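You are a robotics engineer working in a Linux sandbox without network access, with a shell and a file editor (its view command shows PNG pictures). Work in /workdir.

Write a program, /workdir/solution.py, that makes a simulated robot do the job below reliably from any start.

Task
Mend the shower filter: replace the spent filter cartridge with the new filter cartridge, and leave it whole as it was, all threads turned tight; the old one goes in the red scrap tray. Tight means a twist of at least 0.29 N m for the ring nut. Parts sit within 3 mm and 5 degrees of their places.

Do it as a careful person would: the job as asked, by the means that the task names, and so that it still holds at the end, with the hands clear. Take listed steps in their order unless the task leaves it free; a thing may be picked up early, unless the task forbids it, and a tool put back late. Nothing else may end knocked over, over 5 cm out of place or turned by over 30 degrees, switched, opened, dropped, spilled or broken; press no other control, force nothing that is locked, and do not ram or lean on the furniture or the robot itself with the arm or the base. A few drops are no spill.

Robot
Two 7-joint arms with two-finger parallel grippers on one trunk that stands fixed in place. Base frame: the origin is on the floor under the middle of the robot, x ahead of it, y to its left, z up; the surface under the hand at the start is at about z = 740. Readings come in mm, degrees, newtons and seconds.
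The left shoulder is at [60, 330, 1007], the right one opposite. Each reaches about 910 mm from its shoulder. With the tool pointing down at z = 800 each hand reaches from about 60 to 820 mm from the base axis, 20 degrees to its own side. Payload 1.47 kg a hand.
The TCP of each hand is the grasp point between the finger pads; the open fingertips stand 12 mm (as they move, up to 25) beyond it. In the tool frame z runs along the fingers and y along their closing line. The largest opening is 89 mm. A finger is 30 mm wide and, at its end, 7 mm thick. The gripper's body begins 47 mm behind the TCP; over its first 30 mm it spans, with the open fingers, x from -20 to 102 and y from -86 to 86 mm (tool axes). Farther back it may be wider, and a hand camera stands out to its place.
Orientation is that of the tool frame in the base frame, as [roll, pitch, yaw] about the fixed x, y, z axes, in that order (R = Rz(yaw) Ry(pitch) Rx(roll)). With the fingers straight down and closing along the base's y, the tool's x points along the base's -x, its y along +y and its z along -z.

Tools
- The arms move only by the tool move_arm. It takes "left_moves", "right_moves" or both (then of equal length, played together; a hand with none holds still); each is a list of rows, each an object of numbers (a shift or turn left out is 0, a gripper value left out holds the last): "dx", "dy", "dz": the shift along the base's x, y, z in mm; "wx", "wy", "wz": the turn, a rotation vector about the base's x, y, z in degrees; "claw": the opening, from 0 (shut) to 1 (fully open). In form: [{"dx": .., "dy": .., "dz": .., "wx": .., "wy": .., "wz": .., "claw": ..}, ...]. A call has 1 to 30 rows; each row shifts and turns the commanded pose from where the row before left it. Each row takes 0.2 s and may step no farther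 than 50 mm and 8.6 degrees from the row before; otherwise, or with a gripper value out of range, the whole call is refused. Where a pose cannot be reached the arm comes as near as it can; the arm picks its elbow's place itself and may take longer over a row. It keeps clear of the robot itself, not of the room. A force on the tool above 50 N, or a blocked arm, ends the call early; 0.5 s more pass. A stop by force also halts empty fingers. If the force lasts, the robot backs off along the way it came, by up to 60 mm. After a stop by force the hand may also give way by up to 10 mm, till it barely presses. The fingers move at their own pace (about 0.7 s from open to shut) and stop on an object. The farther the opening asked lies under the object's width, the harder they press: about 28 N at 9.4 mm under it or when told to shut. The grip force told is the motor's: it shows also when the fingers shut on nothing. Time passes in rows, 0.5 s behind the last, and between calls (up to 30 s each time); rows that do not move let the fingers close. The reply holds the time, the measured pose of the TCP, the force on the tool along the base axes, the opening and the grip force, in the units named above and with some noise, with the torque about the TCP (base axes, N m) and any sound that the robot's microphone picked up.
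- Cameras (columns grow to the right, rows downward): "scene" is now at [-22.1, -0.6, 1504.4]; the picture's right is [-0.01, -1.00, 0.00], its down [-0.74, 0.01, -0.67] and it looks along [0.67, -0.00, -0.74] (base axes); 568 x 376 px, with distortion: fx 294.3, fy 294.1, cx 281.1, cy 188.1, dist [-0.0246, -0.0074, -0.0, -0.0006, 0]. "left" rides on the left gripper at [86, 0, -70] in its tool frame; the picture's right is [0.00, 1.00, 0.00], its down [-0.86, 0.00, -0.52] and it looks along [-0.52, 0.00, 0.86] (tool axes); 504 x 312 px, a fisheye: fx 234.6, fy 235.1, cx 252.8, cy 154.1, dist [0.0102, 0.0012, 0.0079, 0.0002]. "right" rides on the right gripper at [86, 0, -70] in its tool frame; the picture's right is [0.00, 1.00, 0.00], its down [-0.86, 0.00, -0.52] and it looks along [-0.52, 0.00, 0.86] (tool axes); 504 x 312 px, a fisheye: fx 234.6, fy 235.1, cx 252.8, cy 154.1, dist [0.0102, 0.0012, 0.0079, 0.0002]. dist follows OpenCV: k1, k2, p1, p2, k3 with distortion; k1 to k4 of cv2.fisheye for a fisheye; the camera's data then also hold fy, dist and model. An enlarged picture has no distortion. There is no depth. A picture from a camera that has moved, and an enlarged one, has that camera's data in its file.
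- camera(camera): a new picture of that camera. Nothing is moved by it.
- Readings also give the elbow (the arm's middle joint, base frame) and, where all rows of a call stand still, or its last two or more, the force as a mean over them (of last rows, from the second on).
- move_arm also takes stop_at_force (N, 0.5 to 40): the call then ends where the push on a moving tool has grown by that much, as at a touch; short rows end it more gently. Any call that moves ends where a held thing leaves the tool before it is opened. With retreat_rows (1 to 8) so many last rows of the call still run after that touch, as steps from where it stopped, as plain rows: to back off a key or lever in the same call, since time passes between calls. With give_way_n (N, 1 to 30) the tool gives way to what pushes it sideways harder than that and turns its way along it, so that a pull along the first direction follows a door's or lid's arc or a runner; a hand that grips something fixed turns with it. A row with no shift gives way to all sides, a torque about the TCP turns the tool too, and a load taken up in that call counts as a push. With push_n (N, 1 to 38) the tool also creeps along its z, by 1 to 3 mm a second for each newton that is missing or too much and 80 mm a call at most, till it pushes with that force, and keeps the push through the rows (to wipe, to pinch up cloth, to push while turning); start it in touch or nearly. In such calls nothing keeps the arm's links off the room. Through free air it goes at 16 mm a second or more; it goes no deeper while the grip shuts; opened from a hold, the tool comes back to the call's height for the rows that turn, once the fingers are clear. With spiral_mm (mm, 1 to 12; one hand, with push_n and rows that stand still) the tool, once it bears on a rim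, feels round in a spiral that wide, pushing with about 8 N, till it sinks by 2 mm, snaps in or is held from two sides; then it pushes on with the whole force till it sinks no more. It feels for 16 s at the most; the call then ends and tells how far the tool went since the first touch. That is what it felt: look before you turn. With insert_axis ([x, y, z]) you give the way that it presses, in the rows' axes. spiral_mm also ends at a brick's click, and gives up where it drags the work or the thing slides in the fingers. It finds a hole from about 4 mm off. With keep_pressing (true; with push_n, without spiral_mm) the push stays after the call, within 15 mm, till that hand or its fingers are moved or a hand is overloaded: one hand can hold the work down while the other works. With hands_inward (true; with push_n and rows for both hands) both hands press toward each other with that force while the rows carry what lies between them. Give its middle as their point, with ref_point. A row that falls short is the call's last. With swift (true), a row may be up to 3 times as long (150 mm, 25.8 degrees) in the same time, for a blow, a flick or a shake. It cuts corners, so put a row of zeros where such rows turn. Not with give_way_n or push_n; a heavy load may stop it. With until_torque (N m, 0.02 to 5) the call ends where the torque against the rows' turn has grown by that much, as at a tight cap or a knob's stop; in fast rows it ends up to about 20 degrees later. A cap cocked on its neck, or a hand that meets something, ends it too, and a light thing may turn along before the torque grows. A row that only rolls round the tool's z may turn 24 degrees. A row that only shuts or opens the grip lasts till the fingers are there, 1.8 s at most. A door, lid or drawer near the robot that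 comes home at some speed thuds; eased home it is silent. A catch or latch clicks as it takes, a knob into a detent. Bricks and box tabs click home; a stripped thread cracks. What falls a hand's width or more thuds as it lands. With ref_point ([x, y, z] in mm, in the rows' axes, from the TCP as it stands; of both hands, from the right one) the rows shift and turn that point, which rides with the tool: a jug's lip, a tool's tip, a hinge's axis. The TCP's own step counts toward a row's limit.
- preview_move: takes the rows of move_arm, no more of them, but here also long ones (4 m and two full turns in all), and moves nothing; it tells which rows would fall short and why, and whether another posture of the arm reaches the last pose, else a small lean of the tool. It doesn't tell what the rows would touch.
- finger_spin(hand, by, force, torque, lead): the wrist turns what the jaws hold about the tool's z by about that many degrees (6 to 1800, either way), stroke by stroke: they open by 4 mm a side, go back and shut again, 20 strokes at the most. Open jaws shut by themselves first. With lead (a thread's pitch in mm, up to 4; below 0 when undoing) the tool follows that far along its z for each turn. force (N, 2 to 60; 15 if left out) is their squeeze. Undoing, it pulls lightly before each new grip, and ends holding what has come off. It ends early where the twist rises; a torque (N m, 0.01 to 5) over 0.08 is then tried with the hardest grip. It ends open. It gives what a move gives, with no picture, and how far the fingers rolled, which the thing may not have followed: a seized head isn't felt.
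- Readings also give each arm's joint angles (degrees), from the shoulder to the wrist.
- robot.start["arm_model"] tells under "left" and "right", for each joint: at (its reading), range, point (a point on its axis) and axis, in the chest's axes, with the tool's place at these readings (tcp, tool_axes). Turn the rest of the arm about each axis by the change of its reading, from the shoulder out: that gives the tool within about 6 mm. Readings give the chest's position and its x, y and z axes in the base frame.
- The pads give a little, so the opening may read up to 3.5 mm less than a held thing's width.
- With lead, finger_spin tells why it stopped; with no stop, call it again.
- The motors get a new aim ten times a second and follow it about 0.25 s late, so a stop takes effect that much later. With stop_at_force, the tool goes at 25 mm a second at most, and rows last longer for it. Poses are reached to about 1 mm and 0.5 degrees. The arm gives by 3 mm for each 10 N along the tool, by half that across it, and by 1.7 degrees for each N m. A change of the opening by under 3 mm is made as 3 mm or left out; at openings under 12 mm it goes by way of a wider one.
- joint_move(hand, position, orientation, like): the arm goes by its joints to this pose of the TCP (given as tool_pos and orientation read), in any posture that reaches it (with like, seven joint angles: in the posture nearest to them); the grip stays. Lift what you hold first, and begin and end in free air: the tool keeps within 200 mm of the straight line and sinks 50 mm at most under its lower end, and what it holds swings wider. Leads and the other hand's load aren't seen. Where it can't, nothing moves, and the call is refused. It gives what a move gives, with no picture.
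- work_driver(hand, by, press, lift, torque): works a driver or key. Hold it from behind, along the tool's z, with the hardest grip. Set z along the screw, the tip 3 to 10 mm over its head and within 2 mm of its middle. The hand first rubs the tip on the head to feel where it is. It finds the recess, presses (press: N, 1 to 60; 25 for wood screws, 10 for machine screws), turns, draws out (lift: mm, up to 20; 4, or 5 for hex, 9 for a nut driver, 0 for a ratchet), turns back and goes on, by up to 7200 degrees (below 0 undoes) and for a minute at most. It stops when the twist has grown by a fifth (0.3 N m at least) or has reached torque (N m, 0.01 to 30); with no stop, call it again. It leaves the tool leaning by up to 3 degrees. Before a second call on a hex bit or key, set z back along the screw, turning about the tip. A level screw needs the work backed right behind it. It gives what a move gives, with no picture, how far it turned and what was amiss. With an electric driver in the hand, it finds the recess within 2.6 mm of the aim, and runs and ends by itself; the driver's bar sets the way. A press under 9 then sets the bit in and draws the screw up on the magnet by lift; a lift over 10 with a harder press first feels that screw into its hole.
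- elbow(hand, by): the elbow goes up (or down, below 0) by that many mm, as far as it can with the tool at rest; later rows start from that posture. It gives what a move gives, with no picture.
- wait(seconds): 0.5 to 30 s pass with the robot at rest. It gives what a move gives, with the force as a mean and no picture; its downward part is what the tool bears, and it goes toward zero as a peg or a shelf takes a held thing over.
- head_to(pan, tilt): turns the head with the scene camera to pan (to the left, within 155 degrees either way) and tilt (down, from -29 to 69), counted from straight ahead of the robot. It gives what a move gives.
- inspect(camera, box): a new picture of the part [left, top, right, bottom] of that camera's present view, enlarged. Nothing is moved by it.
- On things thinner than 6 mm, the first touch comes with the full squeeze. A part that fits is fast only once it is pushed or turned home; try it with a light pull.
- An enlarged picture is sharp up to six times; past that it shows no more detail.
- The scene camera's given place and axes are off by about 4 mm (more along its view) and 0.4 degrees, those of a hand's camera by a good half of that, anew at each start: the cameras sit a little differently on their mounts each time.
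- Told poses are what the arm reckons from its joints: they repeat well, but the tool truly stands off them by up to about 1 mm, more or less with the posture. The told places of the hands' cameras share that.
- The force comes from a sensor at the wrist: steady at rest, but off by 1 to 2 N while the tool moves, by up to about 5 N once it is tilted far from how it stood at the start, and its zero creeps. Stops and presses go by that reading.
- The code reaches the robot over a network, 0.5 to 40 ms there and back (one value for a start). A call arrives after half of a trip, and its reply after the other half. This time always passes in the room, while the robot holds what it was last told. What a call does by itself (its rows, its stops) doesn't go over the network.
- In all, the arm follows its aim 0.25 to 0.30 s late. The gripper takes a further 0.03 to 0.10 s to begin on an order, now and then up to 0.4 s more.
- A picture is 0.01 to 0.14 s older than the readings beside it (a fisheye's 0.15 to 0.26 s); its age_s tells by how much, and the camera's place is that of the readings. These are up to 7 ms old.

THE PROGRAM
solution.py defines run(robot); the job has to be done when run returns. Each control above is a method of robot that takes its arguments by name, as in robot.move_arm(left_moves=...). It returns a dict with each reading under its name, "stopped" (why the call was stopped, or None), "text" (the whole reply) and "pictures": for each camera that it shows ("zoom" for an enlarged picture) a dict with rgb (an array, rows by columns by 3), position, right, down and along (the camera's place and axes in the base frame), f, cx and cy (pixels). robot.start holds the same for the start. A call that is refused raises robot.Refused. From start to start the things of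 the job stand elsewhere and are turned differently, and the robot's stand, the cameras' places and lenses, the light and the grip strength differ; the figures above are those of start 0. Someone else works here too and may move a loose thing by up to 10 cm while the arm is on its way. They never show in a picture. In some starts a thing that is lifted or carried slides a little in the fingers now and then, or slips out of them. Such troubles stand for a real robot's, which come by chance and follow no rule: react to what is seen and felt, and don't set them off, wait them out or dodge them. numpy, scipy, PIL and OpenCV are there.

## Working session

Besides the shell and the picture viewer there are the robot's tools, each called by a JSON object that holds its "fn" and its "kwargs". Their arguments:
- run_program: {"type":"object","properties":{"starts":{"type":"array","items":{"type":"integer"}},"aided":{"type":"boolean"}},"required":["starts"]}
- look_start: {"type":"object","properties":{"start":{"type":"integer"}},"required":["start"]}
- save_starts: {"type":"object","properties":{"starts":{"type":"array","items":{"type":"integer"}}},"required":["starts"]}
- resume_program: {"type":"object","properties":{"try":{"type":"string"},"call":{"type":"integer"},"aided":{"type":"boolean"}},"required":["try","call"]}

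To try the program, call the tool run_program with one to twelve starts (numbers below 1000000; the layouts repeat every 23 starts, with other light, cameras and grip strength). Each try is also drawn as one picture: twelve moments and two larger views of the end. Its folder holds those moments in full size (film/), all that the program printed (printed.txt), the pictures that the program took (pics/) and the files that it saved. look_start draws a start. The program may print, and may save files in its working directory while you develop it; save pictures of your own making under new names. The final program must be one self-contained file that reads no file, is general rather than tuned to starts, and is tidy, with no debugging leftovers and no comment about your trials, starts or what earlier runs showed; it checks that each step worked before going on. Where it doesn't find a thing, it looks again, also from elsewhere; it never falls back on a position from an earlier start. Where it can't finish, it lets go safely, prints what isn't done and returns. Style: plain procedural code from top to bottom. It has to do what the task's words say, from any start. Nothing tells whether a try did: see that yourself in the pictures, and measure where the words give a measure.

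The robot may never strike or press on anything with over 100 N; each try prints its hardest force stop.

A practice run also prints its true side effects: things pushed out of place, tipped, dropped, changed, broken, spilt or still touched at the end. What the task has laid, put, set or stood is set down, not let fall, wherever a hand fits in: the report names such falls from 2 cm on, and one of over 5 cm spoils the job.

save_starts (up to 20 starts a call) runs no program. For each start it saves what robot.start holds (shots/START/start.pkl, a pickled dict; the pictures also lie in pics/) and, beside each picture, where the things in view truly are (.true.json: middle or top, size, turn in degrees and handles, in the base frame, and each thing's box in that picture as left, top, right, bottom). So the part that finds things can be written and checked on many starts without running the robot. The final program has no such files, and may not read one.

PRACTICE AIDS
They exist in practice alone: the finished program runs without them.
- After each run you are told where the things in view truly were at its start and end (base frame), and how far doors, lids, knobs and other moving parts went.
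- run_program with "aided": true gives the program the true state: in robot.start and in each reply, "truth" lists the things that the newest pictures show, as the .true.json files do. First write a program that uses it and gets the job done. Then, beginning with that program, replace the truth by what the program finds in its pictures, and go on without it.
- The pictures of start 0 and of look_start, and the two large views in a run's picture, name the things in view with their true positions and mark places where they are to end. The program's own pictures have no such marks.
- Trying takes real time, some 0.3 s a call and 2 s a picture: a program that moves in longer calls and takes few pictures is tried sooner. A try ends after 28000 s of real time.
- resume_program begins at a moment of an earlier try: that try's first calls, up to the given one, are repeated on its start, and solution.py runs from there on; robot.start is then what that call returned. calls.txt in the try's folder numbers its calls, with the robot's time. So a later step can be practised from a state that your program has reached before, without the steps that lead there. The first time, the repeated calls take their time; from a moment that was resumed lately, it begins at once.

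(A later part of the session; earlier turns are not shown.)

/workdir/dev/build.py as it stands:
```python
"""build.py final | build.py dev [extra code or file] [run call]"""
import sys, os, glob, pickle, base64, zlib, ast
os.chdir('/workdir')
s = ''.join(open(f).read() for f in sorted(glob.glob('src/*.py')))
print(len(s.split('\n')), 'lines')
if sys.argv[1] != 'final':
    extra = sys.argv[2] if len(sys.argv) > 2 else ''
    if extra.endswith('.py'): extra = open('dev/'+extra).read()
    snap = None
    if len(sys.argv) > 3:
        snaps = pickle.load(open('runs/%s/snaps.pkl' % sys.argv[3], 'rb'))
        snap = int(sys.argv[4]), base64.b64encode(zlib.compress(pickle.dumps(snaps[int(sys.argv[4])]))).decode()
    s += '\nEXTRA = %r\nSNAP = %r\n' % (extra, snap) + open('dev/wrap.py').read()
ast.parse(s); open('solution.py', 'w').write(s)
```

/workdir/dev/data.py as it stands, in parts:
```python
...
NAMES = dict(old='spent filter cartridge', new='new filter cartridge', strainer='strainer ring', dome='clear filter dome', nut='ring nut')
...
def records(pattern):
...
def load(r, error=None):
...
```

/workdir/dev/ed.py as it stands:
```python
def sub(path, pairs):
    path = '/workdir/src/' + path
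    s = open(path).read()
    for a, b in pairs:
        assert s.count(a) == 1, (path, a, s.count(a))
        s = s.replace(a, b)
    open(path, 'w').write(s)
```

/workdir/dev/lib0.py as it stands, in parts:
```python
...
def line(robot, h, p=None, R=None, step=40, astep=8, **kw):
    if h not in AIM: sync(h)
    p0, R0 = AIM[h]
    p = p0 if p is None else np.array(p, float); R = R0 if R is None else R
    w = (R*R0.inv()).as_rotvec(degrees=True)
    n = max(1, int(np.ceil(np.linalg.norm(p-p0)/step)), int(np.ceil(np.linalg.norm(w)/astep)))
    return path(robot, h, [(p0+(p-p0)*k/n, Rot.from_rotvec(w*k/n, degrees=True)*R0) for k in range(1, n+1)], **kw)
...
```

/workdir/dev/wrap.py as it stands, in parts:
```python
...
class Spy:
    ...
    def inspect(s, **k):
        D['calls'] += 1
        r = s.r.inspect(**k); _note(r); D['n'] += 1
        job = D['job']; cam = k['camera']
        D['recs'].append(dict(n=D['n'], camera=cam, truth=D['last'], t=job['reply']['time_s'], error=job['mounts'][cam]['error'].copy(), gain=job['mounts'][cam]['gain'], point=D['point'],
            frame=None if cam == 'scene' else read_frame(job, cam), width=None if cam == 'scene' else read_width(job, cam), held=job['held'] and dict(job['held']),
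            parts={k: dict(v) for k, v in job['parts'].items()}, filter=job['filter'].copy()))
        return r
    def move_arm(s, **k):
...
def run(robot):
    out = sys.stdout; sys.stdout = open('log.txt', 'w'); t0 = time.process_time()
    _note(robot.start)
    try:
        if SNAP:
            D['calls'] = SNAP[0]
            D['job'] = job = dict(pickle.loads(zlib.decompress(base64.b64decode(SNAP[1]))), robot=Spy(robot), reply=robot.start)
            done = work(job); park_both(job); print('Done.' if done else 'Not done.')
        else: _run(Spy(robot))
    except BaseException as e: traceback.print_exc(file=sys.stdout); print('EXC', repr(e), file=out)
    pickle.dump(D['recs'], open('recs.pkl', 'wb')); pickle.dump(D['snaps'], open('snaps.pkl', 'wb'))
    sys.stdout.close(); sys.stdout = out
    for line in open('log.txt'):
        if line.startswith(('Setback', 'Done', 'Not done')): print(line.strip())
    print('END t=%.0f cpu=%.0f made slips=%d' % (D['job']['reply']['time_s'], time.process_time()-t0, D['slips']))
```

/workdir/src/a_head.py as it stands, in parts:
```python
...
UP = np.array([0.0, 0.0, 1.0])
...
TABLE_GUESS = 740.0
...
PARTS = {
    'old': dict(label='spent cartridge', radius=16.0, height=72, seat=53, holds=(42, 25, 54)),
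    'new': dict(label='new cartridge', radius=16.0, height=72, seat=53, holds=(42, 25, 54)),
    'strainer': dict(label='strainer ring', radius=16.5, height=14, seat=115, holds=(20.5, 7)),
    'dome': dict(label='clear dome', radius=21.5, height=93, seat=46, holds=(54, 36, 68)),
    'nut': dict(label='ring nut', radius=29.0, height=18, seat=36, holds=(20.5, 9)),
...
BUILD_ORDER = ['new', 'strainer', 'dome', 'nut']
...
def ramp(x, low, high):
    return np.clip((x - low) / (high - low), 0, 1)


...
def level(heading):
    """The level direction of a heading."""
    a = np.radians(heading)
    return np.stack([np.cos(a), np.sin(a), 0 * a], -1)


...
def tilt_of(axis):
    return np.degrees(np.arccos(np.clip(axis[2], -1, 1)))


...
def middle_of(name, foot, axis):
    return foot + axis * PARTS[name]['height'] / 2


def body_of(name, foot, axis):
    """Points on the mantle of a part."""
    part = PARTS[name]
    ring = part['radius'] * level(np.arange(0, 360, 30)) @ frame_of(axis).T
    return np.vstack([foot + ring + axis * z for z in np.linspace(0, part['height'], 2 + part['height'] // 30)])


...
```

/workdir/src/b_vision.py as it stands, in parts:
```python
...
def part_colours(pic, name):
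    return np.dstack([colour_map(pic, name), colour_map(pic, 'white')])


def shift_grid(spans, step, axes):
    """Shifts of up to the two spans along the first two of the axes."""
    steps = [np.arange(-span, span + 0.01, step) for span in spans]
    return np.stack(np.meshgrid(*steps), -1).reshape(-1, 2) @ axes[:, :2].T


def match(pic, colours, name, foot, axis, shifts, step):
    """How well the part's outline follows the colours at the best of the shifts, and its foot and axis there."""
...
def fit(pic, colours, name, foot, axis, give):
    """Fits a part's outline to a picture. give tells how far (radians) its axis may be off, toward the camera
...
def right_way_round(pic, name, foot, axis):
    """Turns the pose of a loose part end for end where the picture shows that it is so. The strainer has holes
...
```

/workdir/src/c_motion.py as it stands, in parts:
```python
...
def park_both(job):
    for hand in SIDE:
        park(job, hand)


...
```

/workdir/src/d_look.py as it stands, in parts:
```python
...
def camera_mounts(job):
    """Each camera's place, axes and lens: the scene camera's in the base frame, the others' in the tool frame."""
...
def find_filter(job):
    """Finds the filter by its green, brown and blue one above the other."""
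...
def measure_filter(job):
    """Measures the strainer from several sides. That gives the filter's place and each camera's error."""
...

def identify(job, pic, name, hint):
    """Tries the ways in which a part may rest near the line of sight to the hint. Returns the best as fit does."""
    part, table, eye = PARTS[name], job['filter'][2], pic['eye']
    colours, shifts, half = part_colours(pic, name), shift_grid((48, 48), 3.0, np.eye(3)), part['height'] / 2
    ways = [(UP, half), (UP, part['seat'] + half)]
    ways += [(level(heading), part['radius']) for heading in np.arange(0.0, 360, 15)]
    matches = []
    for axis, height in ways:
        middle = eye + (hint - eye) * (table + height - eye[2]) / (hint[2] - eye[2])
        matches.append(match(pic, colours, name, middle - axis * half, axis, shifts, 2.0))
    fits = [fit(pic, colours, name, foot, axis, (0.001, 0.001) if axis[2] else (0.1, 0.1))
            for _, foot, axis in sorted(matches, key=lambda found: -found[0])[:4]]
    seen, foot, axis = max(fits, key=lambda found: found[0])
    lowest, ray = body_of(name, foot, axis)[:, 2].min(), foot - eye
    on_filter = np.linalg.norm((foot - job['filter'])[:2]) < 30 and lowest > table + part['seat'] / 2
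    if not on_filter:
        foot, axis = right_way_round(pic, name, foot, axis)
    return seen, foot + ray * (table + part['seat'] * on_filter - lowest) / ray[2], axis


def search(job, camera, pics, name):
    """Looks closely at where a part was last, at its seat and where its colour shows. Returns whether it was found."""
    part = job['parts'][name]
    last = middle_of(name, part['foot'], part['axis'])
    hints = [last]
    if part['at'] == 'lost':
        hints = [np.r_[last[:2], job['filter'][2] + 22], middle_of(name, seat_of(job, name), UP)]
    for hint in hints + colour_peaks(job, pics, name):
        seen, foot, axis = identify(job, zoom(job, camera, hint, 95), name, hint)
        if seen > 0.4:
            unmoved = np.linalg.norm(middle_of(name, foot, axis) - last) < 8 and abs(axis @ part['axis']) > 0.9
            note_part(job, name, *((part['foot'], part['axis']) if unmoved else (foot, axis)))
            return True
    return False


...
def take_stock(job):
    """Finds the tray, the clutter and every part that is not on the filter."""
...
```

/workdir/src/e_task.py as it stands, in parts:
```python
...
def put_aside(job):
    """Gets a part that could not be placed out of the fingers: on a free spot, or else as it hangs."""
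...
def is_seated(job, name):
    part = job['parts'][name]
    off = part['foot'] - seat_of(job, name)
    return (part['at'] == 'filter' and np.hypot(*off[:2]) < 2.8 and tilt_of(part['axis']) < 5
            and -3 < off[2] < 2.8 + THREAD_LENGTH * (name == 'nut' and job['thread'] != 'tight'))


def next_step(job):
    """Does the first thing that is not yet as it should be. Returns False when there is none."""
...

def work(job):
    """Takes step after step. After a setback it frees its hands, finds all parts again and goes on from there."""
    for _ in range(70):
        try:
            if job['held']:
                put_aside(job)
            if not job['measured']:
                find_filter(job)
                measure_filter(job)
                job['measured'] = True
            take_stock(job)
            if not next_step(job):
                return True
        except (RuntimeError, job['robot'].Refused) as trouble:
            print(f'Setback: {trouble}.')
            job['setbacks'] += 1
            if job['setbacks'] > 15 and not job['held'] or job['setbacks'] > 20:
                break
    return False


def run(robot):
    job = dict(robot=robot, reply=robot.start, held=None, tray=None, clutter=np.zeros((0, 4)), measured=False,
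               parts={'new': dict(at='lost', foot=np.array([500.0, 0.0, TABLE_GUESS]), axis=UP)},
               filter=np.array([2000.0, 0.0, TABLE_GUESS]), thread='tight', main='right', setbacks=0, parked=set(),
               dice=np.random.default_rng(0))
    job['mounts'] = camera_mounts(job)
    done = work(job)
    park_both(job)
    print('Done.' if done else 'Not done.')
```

```bash
cd /workdir/dev && cat > e8.py <<'E'
from ed import sub
s = open('/workdir/src/d_look.py').read()
a, b = s.index('def identify('), s.index('def search(')
s = s[:a] + '''def identify(job, pic, name, hint):
    """Tries the ways in which a part may rest near the line of sight to the hint. Returns the best as fit does.
    Where a part that stands and one that lies would look alike, it is taken to stand."""
    part, table, eye = PARTS[name], job['filter'][2], pic['eye']
    colours, shifts, half = part_colours(pic, name), shift_grid((48, 48), 3.0, np.eye(3)), part['height'] / 2
    standing = [(UP, half), (UP, part['seat'] + half)] + [(-UP, half)] * (name == 'nut')
    lying = [(level(heading), part['radius']) for heading in np.arange(0.0, 360, 15)]
    fits = []
    for ways, give, bonus in ((standing, 0.001, 0.05), (lying, 0.1, 0)):
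        matches = []
        for axis, height in ways:
            middle = eye + (hint - eye) * (table + height - eye[2]) / (hint[2] - eye[2])
            matches.append(match(pic, colours, name, middle - axis * half, axis, shifts, 2.0))
        for _, *start in sorted(matches, key=lambda found: -found[0])[:3]:
            seen, foot, axis = fit(pic, colours, name, *start, (give, give))
            fits.append((seen + bonus - 0.2 * ramp(abs(tilt_of(axis) - tilt_of(start[1])), 6, 20), seen, foot, axis))
    _, seen, foot, axis = max(fits, key=lambda found: found[0])
    lowest, ray = body_of(name, foot, axis)[:, 2].min(), foot - eye
    on_filter = np.linalg.norm((foot - job['filter'])[:2]) < 30 and lowest > table + part['seat'] / 2
    shift = ray * (table + part['seat'] * on_filter - lowest) / ray[2]
    if not on_filter:
        foot, axis = right_way_round(pic, name, foot, axis)
    return seen, foot + shift, axis


''' + s[b:]
open('/workdir/src/d_look.py', 'w').write(s)
E
python3 e8.py && cat > evi.py <<'E'
from data import *
import collections
R = [r for r in records(sys.argv[1]) if r.get('ident')]
seen_keys = set(); n = 0; t0 = time.time()
for r in R:
    name = r['ident']; key = (r['run'], name, tuple(np.round(r['hint']/6)), round(r['seen'], 1), round(tilt_of(r['out'][1])/10))
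    if key in seen_keys: continue
    seen_keys.add(key); n += 1
    t = r['truth'].get(NAMES[name])
    s, f, a = identify(dict(filter=r['filter']), load(r), name, r['hint'])
    e = middle_of(name, f, a)-t['centre'] if t else np.zeros(3)
    changed = abs(s-r['seen']) > .05 or np.linalg.norm(f-r['out'][0]) > 3
    if changed or (t and s > .4 and (np.linalg.norm(e) > 6.5 or abs(tilt_of(a)-t['tilt']) > 8)):
        print(r['run'], r['n'], name, 'was %.2f tilt %.0f' % (r['seen'], tilt_of(r['out'][1])), 'now %.2f tilt %.0f' % (s, tilt_of(a)), f, 'err', e, t and t['tilt'])
print(n, (time.time()-t0)/n)
E
python3 evi.py '02[4-7]*'
```

```text
024_start0 13 new was 0.00 tilt 90 now 0.00 tilt 0 [446.37 -51.6  740.34] err [-94.63  68.4    0.34] 0
024_start0 14 new was 0.04 tilt 89 now 0.04 tilt 0 [ 659.21 -145.25  740.34] err [118.21 -25.25   0.34] 0
024_start0 28 strainer was 0.06 tilt 90 now 0.02 tilt 0 [658.18 -91.85 740.34] err [   0.18    8.15 -114.66] 0
024_start0 49 old was 0.99 tilt 180 now 0.99 tilt 0 [683.84  58.95 740.35] err [-1.17  0.95  0.35] 0
024_start0 114 old was 0.85 tilt 180 now 0.85 tilt 0 [705.84 164.7  740.35] err [ 2.84  2.7  -3.65] 0
024_start0 125 strainer was 0.05 tilt 91 now 0.01 tilt 180 [639.3  -46.1  754.34] err [ -18.7    53.9  -114.66] 0
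024_start0 128 nut was 0.57 tilt 0 now 0.57 tilt 0 [ 664.17 -101.35  776.35] err [ 6.17 -1.35 -7.65] 0
024_start9 12 new was 0.00 tilt 90 now 0.00 tilt 0 [448.26  30.34 740.87] err [-238.74 -178.66    0.87] 0
024_start9 27 strainer was 0.04 tilt 90 now 0.02 tilt 0 [692.66  74.2  740.87] err [ -15.34  -25.8  -114.13] 0
024_start9 40 strainer was 0.86 tilt 180 now 0.85 tilt 0 [509.94 180.03 740.87] err [-1.06 -0.97  0.87] 0
024_start9 42 nut was 0.44 tilt 180 now 0.44 tilt 0 [550.73  19.75 740.87] err [ 0.73 -0.25  0.87] 0
024_start9 54 nut was 0.45 tilt 180 now 0.45 tilt 0 [550.74  19.76 740.87] err [ 0.74 -0.24  0.87] 0
024_start9 84 strainer was 0.06 tilt 90 now 0.02 tilt 0 [685.74  65.98 740.87] err [ -23.26  -35.02 -114.13] 0
024_start9 87 nut was 0.57 tilt 0 now 0.57 tilt 0 [715.89 101.17 776.87] err [ 7.89  1.17 -7.13] 0
025_start0 6 dome was 0.77 tilt 180 now 0.77 tilt 0 [528.4   21.09 740.35] err [-1.6   1.09  0.85] 0
025_start0 38 dome was 0.96 tilt 86 now 0.96 tilt 94 [397.16 161.61 768.5 ] err [-2.68  1.53  1.48] 94
025_start0 39 nut was 0.90 tilt 88 now 0.90 tilt 92 [389.78 167.4  769.93] err [-3.14  2.86  0.63] 91
026_start0 6 dome was 0.77 tilt 180 now 0.77 tilt 0 [528.41  21.07 740.35] err [-1.58  1.07  0.85] 0
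026_start0 17 strainer was 0.94 tilt 90 now 0.94 tilt 90 [ 429.1  -228.02  756.88] err [-2.85 -0.29 -0.14] 90
026_start0 70 nut was 0.52 tilt 0 now 0.76 tilt 180 [453.61 216.87 758.36] err [-2.38  2.87  0.36] 180
026_start0 83 dome was 0.93 tilt 89 now 0.92 tilt 91 [489.1   -5.19 763.79] err [-1.63  1.27 -0.09] 92
026_start0 84 nut was 0.52 tilt 0 now 0.73 tilt 180 [453.75 216.87 758.36] err [-2.25  2.87  0.36] 180
026_start0 93 dome was 0.92 tilt 89 now 0.93 tilt 91 [488.92  -5.16 764.09] err [-1.76  1.26  0.08] 92
027_start0 43 nut was 0.87 tilt 90 now 0.87 tilt 90 [449.4  214.73 769.34] err [0. 0. 0.] None
027_start0 55 nut was 0.52 tilt 180 now 0.74 tilt 180 [447.74 221.81 758.36] err [0. 0. 0.] None
027_start0 67 nut was 0.54 tilt 180 now 0.75 tilt 180 [447.83 221.91 758.36] err [0. 0. 0.] None
027_start0 98 strainer was 0.94 tilt 70 now 0.93 tilt 0 [ 487.41 -159.87  740.35] err [-2.59 -0.87  0.35] 0
027_start0 105 strainer was 0.93 tilt 70 now 0.92 tilt 0 [ 487.36 -159.84  740.35] err [-2.64 -0.84  0.35] 0
027_start0 133 strainer was 0.22 tilt 102 now 0.21 tilt 0 [ 693.75 -105.5   740.34] err [  34.75   -5.5  -114.66] 0
027_start0 155 nut was 0.17 tilt 75 now 0.07 tilt 0 [437.91 241.63 740.34] err [0. 0. 0.] None
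027_start0 158 nut was 0.23 tilt 93 now 0.23 tilt 0 [1054.17  425.44  740.35] err [0. 0. 0.] None
027_start0 159 nut was 0.86 tilt 107 now 0.85 tilt 180 [468.75 285.83 758.36] err [0. 0. 0.] None
027_start0 164 nut was 0.55 tilt 180 now 0.81 tilt 180 [468.81 285.85 758.36] err [0. 0. 0.] None
95 0.38440567317761876
```

```bash
cd /workdir/dev && cat > e9.py <<'E'
from ed import sub
s = open('/workdir/src/e_task.py').read()
a = s.index('def work(job):')
s = s[:a] + '''def work(job):
    """Takes step after step. After a setback it frees its hands, finds all parts again and goes on from there."""
    for step in range(80):
        try:
            if job['held']:
                put_aside(job)
            if step < 70 and job['setbacks'] < 20:
                if not job['measured']:
                    find_filter(job)
                    measure_filter(job)
                    job['measured'] = True
                take_stock(job)
                if next_step(job):
                    continue
            park_both(job)
            break
        except (RuntimeError, ValueError, job['robot'].Refused) as trouble:
            print(f'Setback: {trouble}.')
            job['setbacks'] += 1


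def report(job):
    undone = [f"the {PARTS[name]['label']} is not in its place" for name in BUILD_ORDER if not is_seated(job, name)]
    if job['parts']['old']['at'] != 'tray':
        undone.append('the spent cartridge is not in the scrap tray')
    if job['thread'] != 'tight':
        undone.append('the ring nut is not tight')
    print(f"Not done: {'; '.join(undone)}." if undone else 'Done: the cartridge is replaced and the ring nut is tight.')


def run(robot):
    unseen = {name: dict(at='lost', foot=np.array([500.0, 0.0, TABLE_GUESS]), axis=UP) for name in PARTS}
    job = dict(robot=robot, reply=robot.start, parts=unseen, held=None, thread='tight', main='right', parked=set(),
               filter=np.array([2000.0, 0.0, TABLE_GUESS]), measured=False, tray=None, clutter=np.zeros((0, 4)),
               setbacks=0, dice=np.random.default_rng(0))
    job['mounts'] = camera_mounts(job)
    work(job)
    report(job)
'''
open('/workdir/src/e_task.py', 'w').write(s)
sub('d_look.py', [("if seen > 0.4:", "if seen > 0.34:")])
w = open('wrap.py').read()
w = w.replace("done = work(job); park_both(job); print('Done.' if done else 'Not done.')", "work(job); report(job)")
w = w.replace("        if line.startswith(('Setback', 'Done', 'Not done')): print(line.strip())", "        if line.startswith(('Setback', 'Done', 'Not done', '   MADE')): print(line.strip()[:100])")
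open('wrap.py', 'w').write(w)
E
python3 e9.py && cd /workdir && python3 dev/build.py dev "SLIP.update(p=0.4, most=2, seed=1)"
```

```text
1193 lines
```

{"fn": "run_program", "kwargs": {"starts": [1,4,8,17,19,22], "aided": true}}

```text
start 1: the program ran to its end; ended at 1235 s after 696 calls; force stops 1, the hardest at 50 N; side effects: none; picture: runs/028_start1/film.png
truly, at the start (base frame, mm): new filter cartridge middle [584.0, -243.0, 776.0], turned -133.0 degrees; strainer ring middle [658.0, -50.0, 862.0], turned -90.0 degrees; clear filter dome middle [658.0, -50.0, 832.0], turned -90.0 degrees; ring nut middle [658.0, -50.0, 785.0], turned -90.0 degrees; spent filter cartridge middle [658.0, -50.0, 829.0], turned -90.0 degrees; scrap top [698.0, 210.0, 744.0], turned -90.0 degrees
truly, at the end (base frame, mm): new filter cartridge middle [658.0, -50.0, 829.0], turned -91.0 degrees; strainer ring middle [659.0, -50.0, 862.0], turned -158.0 degrees; clear filter dome middle [658.0, -50.0, 832.0], turned -119.0 degrees; ring nut middle [658.0, -50.0, 785.0], turned -137.0 degrees; spent filter cartridge middle [705.0, 213.0, 780.0], turned -31.0 degrees; scrap top [698.0, 210.0, 744.0], turned -90.0 degrees
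MADE SLIP
Setback: the strainer ring slipped out of the fingers.
MADE SLIP
Setback: the spent cartridge slipped out of the fingers.
Done: the cartridge is replaced and the ring nut is tight.
END t=1235 cpu=25 made slips=2

start 4: the program ran to its end; ended at 1193 s after 678 calls; force stops 0; side effects: none; picture: runs/028_start4/film.png
truly, at the start (base frame, mm): new filter cartridge middle [753.0, -70.0, 776.0], turned 124.0 degrees; strainer ring middle [658.0, 100.0, 862.0], turned -90.0 degrees; clear filter dome middle [658.0, 100.0, 832.0], turned -90.0 degrees; ring nut middle [658.0, 100.0, 785.0], turned -90.0 degrees; spent filter cartridge middle [658.0, 100.0, 829.0], turned -90.0 degrees; scrap top [698.0, 360.0, 744.0], turned -90.0 degrees
truly, at the end (base frame, mm): new filter cartridge middle [658.0, 101.0, 829.0], turned 128.0 degrees; strainer ring middle [659.0, 101.0, 862.0], turned -99.0 degrees; clear filter dome middle [658.0, 101.0, 832.0], turned -93.0 degrees; ring nut middle [658.0, 100.0, 785.0], turned -26.0 degrees; spent filter cartridge middle [702.0, 360.0, 780.0], turned -52.0 degrees; scrap top [698.0, 360.0, 744.0], turned -90.0 degrees
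MADE SLIP
Setback: the clear dome slipped out of the fingers.
MADE SLIP
Setback: the strainer ring slipped out of the fingers.
Setback: the strainer ring is not where it was.
Done: the cartridge is replaced and the ring nut is tight.
END t=1193 cpu=22 made slips=2

start 8: the program ran to its end; ended at 540 s after 421 calls; force stops 0; side effects: sf spent was dropped, not set down; picture: runs/028_start8/film.png
truly, at the start (base frame, mm): new filter cartridge middle [737.0, -18.0, 776.0], turned 3.0 degrees; strainer ring middle [658.0, 100.0, 862.0], turned -90.0 degrees; clear filter dome middle [658.0, 100.0, 832.0], turned -90.0 degrees; ring nut middle [658.0, 100.0, 785.0], turned -90.0 degrees; spent filter cartridge middle [658.0, 100.0, 829.0], turned -90.0 degrees; scrap top [698.0, 360.0, 744.0], turned -90.0 degrees
truly, at the end (base frame, mm): new filter cartridge middle [737.0, -18.0, 776.0], turned 3.0 degrees; strainer ring middle [613.0, -14.0, 747.0], turned -93.0 degrees; clear filter dome middle [492.0, 39.0, 786.0], turned -103.0 degrees; ring nut middle [492.0, 40.0, 749.0], turned -99.0 degrees; spent filter cartridge middle [766.0, 167.0, 756.0], turned 8.0 degrees; scrap top [698.0, 360.0, 744.0], turned -90.0 degrees
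MADE SLIP
Setback: the strainer ring slipped out of the fingers.
MADE SLIP
Setback: the spent cartridge slipped out of the fingers.
Setback: no hand can take the spent cartridge.
Setback: no hand can take the spent cartridge.
Setback: no hand can take the spent cartridge.
Setback: no hand can take the spent cartridge.
Setback: no hand can take the spent cartridge.
Setback: no hand can take the spent cartridge.
Setback: no hand can take the spent cartridge.
Setback: no hand can take the spent cartridge.
Setback: no hand can take the spent cartridge.
Setback: no hand can take the spent cartridge.
Setback: no hand can take the spent cartridge.
Setback: no hand can take the spent cartridge.
Setback: no hand can take the spent cartridge.
Setback: no hand can take the spent cartridge.
Setback: no hand can take the spent cartridge.
Setback: no hand can take the spent cartridge.
Setback: no hand can take the spent cartridge.
Setback: no hand can take the spent cartridge.
Not done: the new cartridge is not in its place; the strainer ring is not in its place; the clear do
END t=500 cpu=51 made slips=2

start 17: the program ran to its end; ended at 748 s after 545 calls; force stops 0; side effects: none; picture: runs/028_start17/film.png
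truly, at the start (base frame, mm): new filter cartridge middle [731.0, -230.0, 776.0], turned -162.0 degrees; strainer ring middle [658.0, 0.0, 862.0], turned -90.0 degrees; clear filter dome middle [658.0, 0.0, 832.0], turned -90.0 degrees; ring nut middle [658.0, 0.0, 785.0], turned -90.0 degrees; spent filter cartridge middle [658.0, 0.0, 829.0], turned -90.0 degrees; scrap top [698.0, 260.0, 744.0], turned -90.0 degrees; red scrap tray middle [698.0, 260.0, 752.0], turned -90.0 degrees
truly, at the end (base frame, mm): new filter cartridge middle [658.0, 1.0, 829.0], turned -141.0 degrees; strainer ring middle [658.0, 1.0, 862.0], turned 0.0 degrees; clear filter dome middle [524.0, -96.0, 765.0], turned -69.0 degrees; ring nut middle [562.0, -85.0, 768.0], turned 106.0 degrees; spent filter cartridge middle [705.0, 261.0, 780.0], turned -47.0 degrees; scrap top [698.0, 260.0, 744.0], turned -90.0 degrees
MADE SLIP
Setback: the clear dome slipped out of the fingers.
MADE SLIP
Setback: the strainer ring slipped out of the fingers.
Setback: no hand can take the clear dome.
Setback: no hand can take the clear dome.
Setback: no hand can take the clear dome.
Setback: no hand can take the clear dome.
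Setback: no hand can take the clear dome.
Setback: no hand can take the clear dome.
Setback: no hand can take the clear dome.
Setback: no hand can take the clear dome.
Setback: no hand can take the clear dome.
Setback: no hand can take the clear dome.
Setback: no hand can take the clear dome.
Setback: no hand can take the clear dome.
Setback: no hand can take the clear dome.
Setback: no hand can take the clear dome.
Setback: no hand can take the clear dome.
Setback: no hand can take the clear dome.
Setback: no hand can take the clear dome.
Setback: no hand can take the clear dome.
Not done: the clear dome is not in its place; the ring nut is not in its place; the ring nut is not 
END t=724 cpu=48 made slips=2

start 19: the program ran to its end; ended at 1145 s after 651 calls; force stops 0; side effects: none; picture: runs/028_start19/film.png
truly, at the start (base frame, mm): new filter cartridge middle [736.0, -369.0, 776.0], turned 14.0 degrees; strainer ring middle [658.0, -100.0, 862.0], turned -90.0 degrees; clear filter dome middle [658.0, -100.0, 832.0], turned -90.0 degrees; ring nut middle [658.0, -100.0, 785.0], turned -90.0 degrees; spent filter cartridge middle [658.0, -100.0, 829.0], turned -90.0 degrees; scrap top [698.0, 160.0, 744.0], turned -90.0 degrees; red scrap tray middle [698.0, 160.0, 752.0], turned -90.0 degrees
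truly, at the end (base frame, mm): new filter cartridge middle [658.0, -100.0, 829.0], turned 29.0 degrees; strainer ring middle [657.0, -100.0, 862.0], turned -70.0 degrees; clear filter dome middle [658.0, -99.0, 832.0], turned -99.0 degrees; ring nut middle [658.0, -100.0, 785.0], turned -76.0 degrees; spent filter cartridge middle [695.0, 141.0, 760.0], turned -1.0 degrees; scrap top [698.0, 160.0, 744.0], turned -90.0 degrees
MADE SLIP
Setback: the clear dome slipped out of the fingers.
MADE SLIP
Setback: the spent cartridge slipped out of the fingers.
Done: the cartridge is replaced and the ring nut is tight.
END t=1145 cpu=23 made slips=2

start 22: the program ran to its end; ended at 1430 s after 818 calls; force stops 0; side effects: none; picture: runs/028_start22/film.png
truly, at the start (base frame, mm): new filter cartridge middle [662.0, -220.0, 776.0], turned 126.0 degrees; strainer ring middle [658.0, -100.0, 862.0], turned -90.0 degrees; clear filter dome middle [658.0, -100.0, 832.0], turned -90.0 degrees; ring nut middle [658.0, -100.0, 785.0], turned -90.0 degrees; spent filter cartridge middle [658.0, -100.0, 829.0], turned -90.0 degrees; scrap top [698.0, 160.0, 744.0], turned -90.0 degrees
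truly, at the end (base frame, mm): new filter cartridge middle [658.0, -99.0, 829.0], turned 127.0 degrees; strainer ring middle [658.0, -99.0, 862.0], turned -123.0 degrees; clear filter dome middle [658.0, -100.0, 832.0], turned -73.0 degrees; ring nut middle [658.0, -100.0, 785.0], turned 59.0 degrees; spent filter cartridge middle [701.0, 161.0, 780.0], turned -81.0 degrees; scrap top [698.0, 160.0, 744.0], turned -90.0 degrees
Setback: the clear dome did not come off.
Setback: the clear dome did not come off.
MADE SLIP
Setback: the new cartridge slipped out of the fingers.
MADE SLIP
Setback: the new cartridge slipped out of the fingers.
Done: the cartridge is replaced and the ring nut is tight.
END t=1430 cpu=34 made slips=2
```

```bash
cd /workdir && grep -n -B8 -A8 "50 N\|force on the tool\|above" runs/028_start1/log.txt | grep -v " s ident" | cut -c1-220 | head -50; echo ------; grep -n "t=[0-9]* \(left\|right\) \[" runs/028_start1/log.txt | cut -c1-200 | head -20
```

```text
105-   tray [702.  213.  744.5] [698.0, 210.0, 744.0] {'old': 'tray', 'new': 'filter', 'strainer': 'filter', 'dome': 'table', 'nut': 'table'}
106-pick_up t=630 dome right [481.8  -0.3 805.2   4.6  35. ] twist 33 hold 54
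107-   #87 r dome seen 0.89 [489.2   0.3 740.2] tilt 0.4 moved [-0.1  0.1  0.1] | true [489.0, 1.0, 786.0] tilt 0 err [ 0.5 -0.6  0.7]
108-   #88 r dome seen 0.72 [489.5   0.1 739.9] tilt 0.4 moved [ 0.3 -0.1 -0.3] | true [489.0, 1.0, 786.0] tilt 0 err [ 0.7 -0.7  0.4]
109-   #89 r dome seen 0.65 [489.9  -0.  771.6] tilt 0.4 moved [ 0.5 -0.   0.5] | true [489.0, 0.0, 818.0] tilt 0 err [ 1.2 -0.2  0.1]
110-   #90 r dome seen 0.71 [657.  -50.5 899.2] tilt 0.3 moved [-0.2 -0.2  0.2] | true [656.0, -50.0, 945.0] tilt 0 err [ 0.9 -0.2  0.7]
111-lower t=654 [651.1 -47.1 850.5 -17.9  35.4] twist 43 now [651.7 -46.4 964.  -17.8  35. ] held [30.8 -0.3 56.6] True
112:      t=666 right [651.0, -47.3, 860.3] F [-1.4, 0.5, -0.7] ['stopped in row 24 (right hand): the force on the tool passed its limit at 50 N (the readings are from after th']
113-   #91 r dome seen 0.54 [658.1 -49.4 896.4] tilt 0.2 moved [-0.1  0.6 -3.1] | true [657.0, -49.0, 943.0] tilt 1 err [ 1.  -0.3 -0.1]
114-lower t=674 [651.2 -47.7 853.5 -17.9  35.4] twist 43 now [650.7 -48.2 963.3 -18.   35.6] held [32.8  0.3 59. ] True
115-let_go t=687 [651.3 -48.  853.3 -17.9  35.3]
116-   #92 r dome seen 0.78 [657.6 -50.2 786.8] tilt 0.2 moved [-0.7 -0.1  0.6] | true [658.0, -50.0, 832.0] tilt 0 err [-0.3 -0.2  1.3]
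117-== stock call 414 t=690 free
------
112:      t=666 right [651.0, -47.3, 860.3] F [-1.4, 0.5, -0.7] ['stopped in row 24 (right hand): the force on the tool passed its limit at 50 N (the readings are from after th']
126:      t=1120 right [650.9, -48.4, 805.2] F [0.5, 1.1, -0.2] ['stopped in row 6 (right hand): the torque grew by the amount asked; the commanded pose is now the measured one']
```

```bash
cd /workdir && grep -v " s ident\|tray" runs/028_start22/log.txt | cut -c1-200 | sed -n 8,60p
```

```text
   #9 r strainer seen 0.95 [ 657.8 -100.9  854. ] tilt 0.0 moved [-0.6 -0.5  0.3] | true [658.0, -100.0, 862.0] tilt 0 err [-0.2 -0.9 -1. ]
   #10 r strainer seen 0.95 [ 658.6 -101.1  854.5] tilt 0.0 moved [ 0.8 -0.2  0.5] | true [658.0, -100.0, 862.0] tilt 0 err [ 0.6 -1.1 -0.5]
filter [658.3 -99.8 740.9] errors [-2.2  1.8  4.4] [-0.3  0.7 -2. ] [-1.7  1.5 -2. ]
== stock call 23 t=39 tight
unscrew t=44 right -72 -2
   #16 r nut seen 0.50 [657.7 -99.9 785.2] tilt 0.0 moved [-0.6 -0.1 -0.5] | true [658.0, -100.0, 793.0] tilt 0 err [-0.3  0.1  1.2]
== stock call 230 t=409 free
pick_up t=414 dome right [651.1 -96.9 852.  -22.   35. ] twist 43 hold 54
   #20 r dome seen 0.75 [657.6 -99.7 787. ] tilt 0.0 moved [-0.7  0.1  0.1] | true [658.0, -100.0, 832.0] tilt 0 err [-0.4  0.3  1.5]
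   #21 r dome seen 0.70 [ 658.4 -100.2  786.7] tilt 0.0 moved [ 0.8 -0.4 -0.4] | true [658.0, -100.0, 832.0] tilt 0 err [ 0.4 -0.2  1.2]
lower t=430 [650.9 -96.9 851.8 -22.   34.8] twist 44 now [650.7 -96.9 859.9 -22.   34.7] held [30.5  0.  58.1] True
let_go t=432 [651.2 -96.5 852.3 -21.9  35. ]
   #22 r dome seen 0.82 [658.  -98.3 786.7] tilt 0.3 moved [-1.1  1.  -0.5] | true [659.0, -99.0, 832.0] tilt 0 err [-1.2  0.5  1.2]
Setback: the clear dome did not come off.
== stock call 248 t=435 engaged
   #28 r strainer seen 0.90 [658.3 -99.5 856.1] tilt 0.0 moved [0.  0.4 0.2] | true [658.0, -100.0, 862.0] tilt 0 err [0.3 0.5 1.1]
   #30 r nut seen 0.51 [658.2 -99.5 785.4] tilt 0.0 moved [-7.5  1.8  8.5] | true [658.0, -100.0, 793.0] tilt 0 err [0.1 0.5 1.4]
unscrew t=461 right -72 -2
   #31 r nut seen 0.50 [ 658.2 -100.   785.4] tilt 0.0 moved [ 0.1 -0.5 -0.3] | true [658.0, -100.0, 793.0] tilt 0 err [0.2 0.  1.4]
== stock call 277 t=489 free
pick_up t=495 dome right [650.5 -95.6 851.8 -21.8  35. ] twist 43 hold 54
   #35 r dome seen 0.77 [657.9 -98.9 787.1] tilt 0.3 moved [-0.  -0.6  0.4] | true [658.0, -99.0, 832.0] tilt 0 err [-0.3 -0.   1.6]
   #36 r dome seen 0.69 [658.5 -99.4 786.9] tilt 0.3 moved [ 0.5 -0.5 -0.2] | true [658.0, -99.0, 832.0] tilt 0 err [ 0.2 -0.5  1.4]
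lower t=512 [651.3 -97.2 851.6 -21.8  34.9] twist 43 now [650.8 -97.1 859.8 -21.8  35. ] held [30.9  0.  57.3] True
let_go t=514 [651.9 -96.8 851.9 -21.8  34.7]
   #37 r dome seen 0.79 [658.1 -98.6 786.8] tilt 0.2 moved [-0.6  0.7 -0.4] | true [658.0, -99.0, 832.0] tilt 0 err [0.  0.3 1.3]
Setback: the clear dome did not come off.
== stock call 295 t=517 engaged
   #43 r strainer seen 0.90 [658.8 -99.8 855.9] tilt 0.0 moved [ 0.5 -0.3 -0.3] | true [658.0, -100.0, 862.0] tilt 0 err [0.8 0.2 0.9]
   #45 r nut seen 0.52 [658.3 -99.9 785.3] tilt 0.0 moved [-7.4  1.2  8.3] | true [658.0, -100.0, 793.0] tilt 0 err [0.3 0.1 1.3]
unscrew t=543 right -72 -2
   #46 r nut seen 0.50 [ 658.2 -100.1  785.6] tilt 0.0 moved [-0.1 -0.2 -0.3] | true [658.0, -100.0, 793.0] tilt 0 err [ 0.2 -0.1  1.6]
== stock call 330 t=582 free
pick_up t=587 dome right [652.2 -93.6 851.9 -41.8  35. ] twist 64 hold 54
   #50 r dome seen 0.71 [657.9 -99.5 786.9] tilt 0.2 moved [-0.2 -0.9  0.1] | true [658.0, -100.0, 832.0] tilt 0 err [-0.2  0.4  1.4]
   #51 r dome seen 0.78 [658.4 -99.9 786.7] tilt 0.2 moved [ 0.5 -0.4 -0.2] | true [658.0, -100.0, 832.0] tilt 0 err [ 0.3 -0.   1.2]
   #52 r dome seen 0.67 [ 658.5 -100.2  898.9] tilt 0.1 moved [ 0.1 -0.4  0. ] | true [658.0, -100.0, 945.0] tilt 0 err [ 0.5 -0.3  0.4]
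   #53 r dome seen 0.68 [529.6  21.1 771.1] tilt 0.3 moved [ 0.1 -0.  -0.1] | true [529.0, 21.0, 817.0] tilt 0 err [ 0.4 -0.1  0.6]
lower t=613 [523.2  23.6 806.4 -26.3  35. ] twist 64 now [523.1  22.8 836.4 -26.1  35.3] held [31.3 -0.2 58.1] True
let_go t=617 [523.6  23.4 806.  -26.2  35.1]
   #54 r dome seen 0.92 [530.1  20.7 741. ] tilt 0.2 moved [-0.5  0.8  0.5] | true [530.0, 20.0, 786.0] tilt 0 err [-0.1  0.7  1.5]
== stock call 353 t=620 free
   #60 r strainer seen 0.94 [658.6 -99.7 856. ] tilt 0.0 moved [-0.2  0.1  0.2] | true [658.0, -100.0, 862.0] tilt 0 err [0.6 0.3 1. ]
pick_up t=638 strainer right [651.5 -95.3 888.4 -32.   35. ] twist 54 hold 20.5
   #63 r strainer seen 1.00 [658.7 -99.5 855.7] tilt 0.0 moved [ 0.1  0.2 -0.3] | true [658.0, -100.0, 862.0] tilt 0 err [0.7 0.5 0.7]
   #64 r strainer seen 0.98 [ 659.  -100.   855.9] tilt 0.0 moved [ 0.3 -0.5  0.1] | true [658.0, -100.0, 862.0] tilt 0 err [1.  0.  0.9]
   #65 r strainer seen 0.70 [659.2 -98.9 883.7] tilt 0.0 moved [ 0.2  0.1 -0.2] | true [658.0, -99.0, 890.0] tilt 0 err [1.2 0.1 0.7]
   #66 r strainer seen 0.75 [ 489.7 -160.3  759.1] tilt 0.1 moved [-0.2 -0.  -0. ] | true [489.0, -160.0, 765.0] tilt 0 err [ 0.7 -0.3  1.1]
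lower t=662 [ 482.9 -155.7  773.7  -31.4   34.8] twist 54 now [ 483.6 -155.4  791.5  -31.3   34.8] held [11.9  0.  31.6] False
let_go t=665 [ 482.9 -154.7  773.3  -31.3   34.8]
   #67 r strainer seen 0.94 [ 489.4 -158.6  741.1] tilt 0.1 moved [-0.6  0.4  0.5] | true [489.0, -159.0, 747.0] tilt 0 err [0.4 0.4 1.1]
== stock call 385 t=669 free
pick_up t=672 old left [ 650.  -100.9  847.9    7.3   35. ] twist 43 hold 42
```

```bash
cd /workdir && ls runs/028_start22 && sed -n '200,232p' runs/028_start22/calls.txt | cut -c1-250; echo; sed -n '262,280p;312,332p' runs/028_start22/calls.txt | cut -c1-200; grep -n "unscrew\|stock call" runs/028_start{1,4,8,17,19,22}/log.txt | grep -A1 unscrew | cut -c1-100
```

```text
calls.txt
film
film.png
log.txt
pics
printed.txt
recs.pkl
snaps.pkl
solution.py
200 353.1 s move_arm
201 354.7 s move_arm
202 357.5 s move_arm
203 358.4 s move_arm
204 359.8 s move_arm
205 362.6 s move_arm
206 363.7 s move_arm
207 365.7 s move_arm
208 368.5 s move_arm
209 369.4 s move_arm
210 370.6 s move_arm
211 373.4 s move_arm
212 374.5 s move_arm
213 376.5 s move_arm
214 379.3 s move_arm
215 380.2 s move_arm
216 382.0 s move_arm
217 384.8 s move_arm
218 385.9 s move_arm
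219 387.1 s move_arm
220 389.9 s move_arm
221 390.8 s move_arm
222 392.2 s move_arm
223 394.9 s move_arm
224 396.3 s move_arm
225 397.4 s move_arm
226 399.2 s move_arm
227 401.9 s move_arm
228 404.0 s joint_move
229 409.2 s move_arm
230 409.2 s inspect
231 412.2 s move_arm
232 414.2 s joint_move

262 455.7 s joint_move
263 460.8 s move_arm
264 460.9 s inspect
265 463.7 s move_arm
266 464.9 s move_arm
267 470.1 s move_arm
268 471.0 s move_arm
269 472.4 s move_arm
270 475.1 s move_arm
271 476.3 s move_arm
272 477.4 s move_arm
273 479.4 s move_arm
274 482.2 s move_arm
275 484.1 s joint_move
276 489.3 s move_arm
277 489.3 s inspect
278 492.4 s move_arm
279 495.0 s joint_move
280 495.0 s inspect
312 545.9 s move_arm
313 547.1 s move_arm
314 552.4 s move_arm
315 553.3 s move_arm
316 554.7 s move_arm
317 557.5 s move_arm
318 558.6 s move_arm
319 560.6 s move_arm
320 563.4 s move_arm
321 564.3 s move_arm
322 565.5 s move_arm
323 568.2 s move_arm
324 569.4 s move_arm
325 570.6 s move_arm
326 572.3 s move_arm
327 575.1 s move_arm
328 577.1 s joint_move
329 582.2 s move_arm
330 582.3 s inspect
331 585.3 s move_arm
332 587.3 s joint_move
runs/028_start1/log.txt:16:unscrew t=44 right -68 2
runs/028_start1/log.txt:18:== stock call 224 t=403 free
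--
runs/028_start4/log.txt:15:unscrew t=42 left 2 72
runs/028_start4/log.txt:17:== stock call 226 t=399 free
--
runs/028_start8/log.txt:15:unscrew t=43 left 2 72
runs/028_start8/log.txt:17:== stock call 220 t=389 free
--
runs/028_start17/log.txt:17:unscrew t=47 right -59 6
runs/028_start17/log.txt:19:== stock call 254 t=433 free
--
runs/028_start19/log.txt:15:unscrew t=42 right -72 -2
runs/028_start19/log.txt:17:== stock call 222 t=399 free
--
runs/028_start22/log.txt:16:unscrew t=44 right -72 -2
runs/028_start22/log.txt:18:== stock call 230 t=409 free
--
runs/028_start22/log.txt:36:unscrew t=461 right -72 -2
runs/028_start22/log.txt:38:== stock call 277 t=489 free
--
runs/028_start22/log.txt:56:unscrew t=543 right -72 -2
runs/028_start22/log.txt:58:== stock call 330 t=582 free
```

```bash
cd /workdir && awk '$2>645 && $2<692' runs/028_start1/calls.txt; grep -n "stopped in row 24" runs/028_start1/log.txt | cut -c1-400; cat > solution.py <<'E'
import numpy as np
def run(robot):
    r = robot.start
    print(r['right_tool_pos'], r['time_s'])
    while r['right_tool_pos'][2] > 870:
        r = robot.move_arm(right_moves=[{'dz': -2}]*int(min(30, (r['right_tool_pos'][2]-868)/2)), stop_at_force=3.5)
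        print(r['right_tool_pos'], r['right_wrist_force'], r['stopped'])
    for i in range(20):
        r = robot.move_arm(right_moves=[{'dz': -1}], stop_at_force=3.5)
        t = {x['name']: x for x in (robot.inspect(camera='right', box=[130, 20, 380, 270])['truth'])}
        print(r['right_tool_pos'], r['right_wrist_force'], r['right_ft_torque'], [(t[n]['centre'], t[n]['tilt']) for n in ('clear filter dome', 'ring nut') if n in t], r['stopped'])
        if r['stopped']: print(r['text'][:600]); break
E
```

```text
393 645.2 s move_arm
394 646.3 s move_arm
395 648.5 s move_arm
396 648.5 s inspect
397 652.0 s move_arm
398 652.0 s inspect
399 653.0 s move_arm
400 654.0 s move_arm
401 660.5 s move_arm
402 665.7 s move_arm
403 667.6 s move_arm
404 669.1 s move_arm
405 671.1 s move_arm
406 672.3 s move_arm
407 672.3 s inspect
408 673.3 s move_arm
409 674.3 s move_arm
410 680.8 s move_arm
411 687.0 s move_arm
412 688.1 s move_arm
413 689.9 s move_arm
414 689.9 s inspect
112:      t=666 right [651.0, -47.3, 860.3] F [-1.4, 0.5, -0.7] ['stopped in row 24 (right hand): the force on the tool passed its limit at 50 N (the readings are from after th']
```

{"fn": "resume_program", "kwargs": {"try": "028_start1", "call": 401, "aided": true}}

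```text
start 1: the program ran to its end; ended at 674 s after 21 calls; force stops 0; side effects: sf dome is still touched; picture: runs/029_start1/film.png
truly, at the start (base frame, mm): new filter cartridge middle [584.0, -243.0, 776.0], turned -133.0 degrees; strainer ring middle [658.0, -50.0, 862.0], turned -90.0 degrees; clear filter dome middle [658.0, -50.0, 832.0], turned -90.0 degrees; ring nut middle [658.0, -50.0, 785.0], turned -90.0 degrees; spent filter cartridge middle [658.0, -50.0, 829.0], turned -90.0 degrees; scrap top [698.0, 210.0, 744.0], turned -90.0 degrees
truly, at the end (base frame, mm): new filter cartridge middle [658.0, -49.0, 829.0], turned -88.0 degrees; strainer ring middle [658.0, -49.0, 862.0], turned -104.0 degrees; clear filter dome middle [659.0, -49.0, 840.0], turned -100.0 degrees; ring nut middle [658.0, -50.0, 793.0], turned -89.0 degrees; spent filter cartridge middle [705.0, 213.0, 780.0], turned -31.0 degrees; scrap top [698.0, 210.0, 744.0], turned -90.0 degrees; shower filter leaflet middle [905.0, -143.0, 873.0], turned -98.0 degrees; red scrap tray middle [698.0, 210.0, 752.0], turned -90.0 degrees
[651.4, -46.1, 903.6] 660.5
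[651.2, -46.4, 869.8] [-0.4, 0.1, -0.4] None
[651.2, -46.7, 868.2] [-0.4, -0.3, -0.6] [0.02, -0.03, 0.09] [([658.0, -49.0, 850.0], 0), ([659.0, -49.0, 803.0], 0)] None
[651.3, -46.7, 868.2] [-0.7, 0.0, -0.4] [0.0, -0.04, 0.08] [([658.0, -49.0, 850.0], 0), ([659.0, -49.0, 803.0], 0)] None
[651.2, -46.7, 866.7] [-0.2, 0.1, -0.9] [-0.03, -0.02, 0.05] [([658.0, -49.0, 849.0], 0), ([659.0, -49.0, 801.0], 0)] None
[651.0, -47.0, 865.4] [-0.5, 0.1, -0.7] [-0.03, -0.04, 0.06] [([658.0, -49.0, 847.0], 0), ([659.0, -49.0, 800.0], 0)] None
[651.3, -46.8, 864.2] [-0.3, -0.1, -0.9] [-0.01, -0.02, 0.07] [([658.0, -49.0, 846.0], 0), ([659.0, -49.0, 799.0], 0)] None
[651.3, -46.8, 864.1] [-0.7, 0.1, -0.9] [-0.02, -0.07, 0.07] [([658.0, -49.0, 846.0], 0), ([659.0, -49.0, 799.0], 0)] None
[651.3, -46.7, 862.5] [-0.6, 0.0, -0.7] [-0.01, -0.05, 0.08] [([658.0, -49.0, 844.0], 0), ([659.0, -49.0, 797.0], 0)] None
[651.4, -47.2, 861.4] [-0.5, -0.1, -0.9] [-0.01, -0.06, 0.08] [([658.0, -49.0, 843.0], 0), ([659.0, -49.0, 796.0], 0)] None
[651.0, -45.4, 861.9] [-0.5, 0.1, -0.7] [-0.03, -0.04, 0.06] [([658.0, -48.0, 844.0], 1), ([658.0, -48.0, 796.0], 1)] None
[651.4, -46.3, 860.0] [-0.9, -0.6, -0.4] [-0.06, -0.03, 0.07] [([659.0, -49.0, 840.0], 1), ([658.0, -50.0, 793.0], 0)] stopped in row 1 (right hand): the force on the tool changed by as much as was asked; the commanded pose now lies on the row's line, as far along as the tool got
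time_s: 673.9
left_tool_pos: [345.7, 494.7, 1061.6]
left_orientation: [-180.0, 0.2, -105.1]
left_wrist_force: [0.2, -0.7, -0.7]
left_ft_torque: [0.13, 0.03, -0.02]
left_gripper_width: 48.4
left_gripper_force: 0.1
left_joint angles: [-29.1, -29.3, -0.6, 128.8, -0.5, 80.3, -134.6]
left_elbow: [-24.8, 282.9, 1288.0]
right_tool_pos: [651.4, -46.3, 860.0]
right_orientation: [179.8, 35.4, 162.0]
right_wrist_force: [-0.9, -0.6, -0.4]
right_ft_torque: [-0.06, -0.03, 0.07]
right_gripper_width: 42.9
right_gripper_force: 27.8
right_joint angles: [27.8, 30.7, 3.4, 101.2, -53.6, 34.8, -90.0]
right_elbow: [
```

```bash
cd /workdir && awk '$2>412 && $2<436' runs/028_start22/calls.txt; cat > solution.py <<'E'
import numpy as np
def run(robot):
    r = robot.start
    print(r['right_tool_pos'], r['time_s'], r['right_gripper_width'])
    for i in range(16):
        r = robot.move_arm(right_moves=[{'dz': 3 if i < 2 else 1.2}, {'dz': 0}, {'dz': 0}])
        t = {x['name']: x for x in (robot.inspect(camera='right', box=[130, 20, 380, 270])['truth'])}
        print(r['right_tool_pos'], r['right_wrist_force'], [(t[n]['centre'], t[n].get('turn')) for n in ('clear filter dome', 'ring nut') if n in t], r['stopped'])
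        if r['stopped']: print(r['text'][:600]); break
E
```

```text
231 412.2 s move_arm
232 414.2 s joint_move
233 414.2 s inspect
234 414.2 s inspect
235 414.3 s inspect
236 417.5 s joint_move
237 422.8 s move_arm
238 424.0 s move_arm
239 424.0 s inspect
240 426.0 s move_arm
241 426.1 s inspect
242 427.3 s move_arm
243 428.6 s move_arm
244 430.2 s move_arm
245 432.2 s move_arm
246 433.3 s move_arm
247 435.1 s move_arm
248 435.1 s inspect
```

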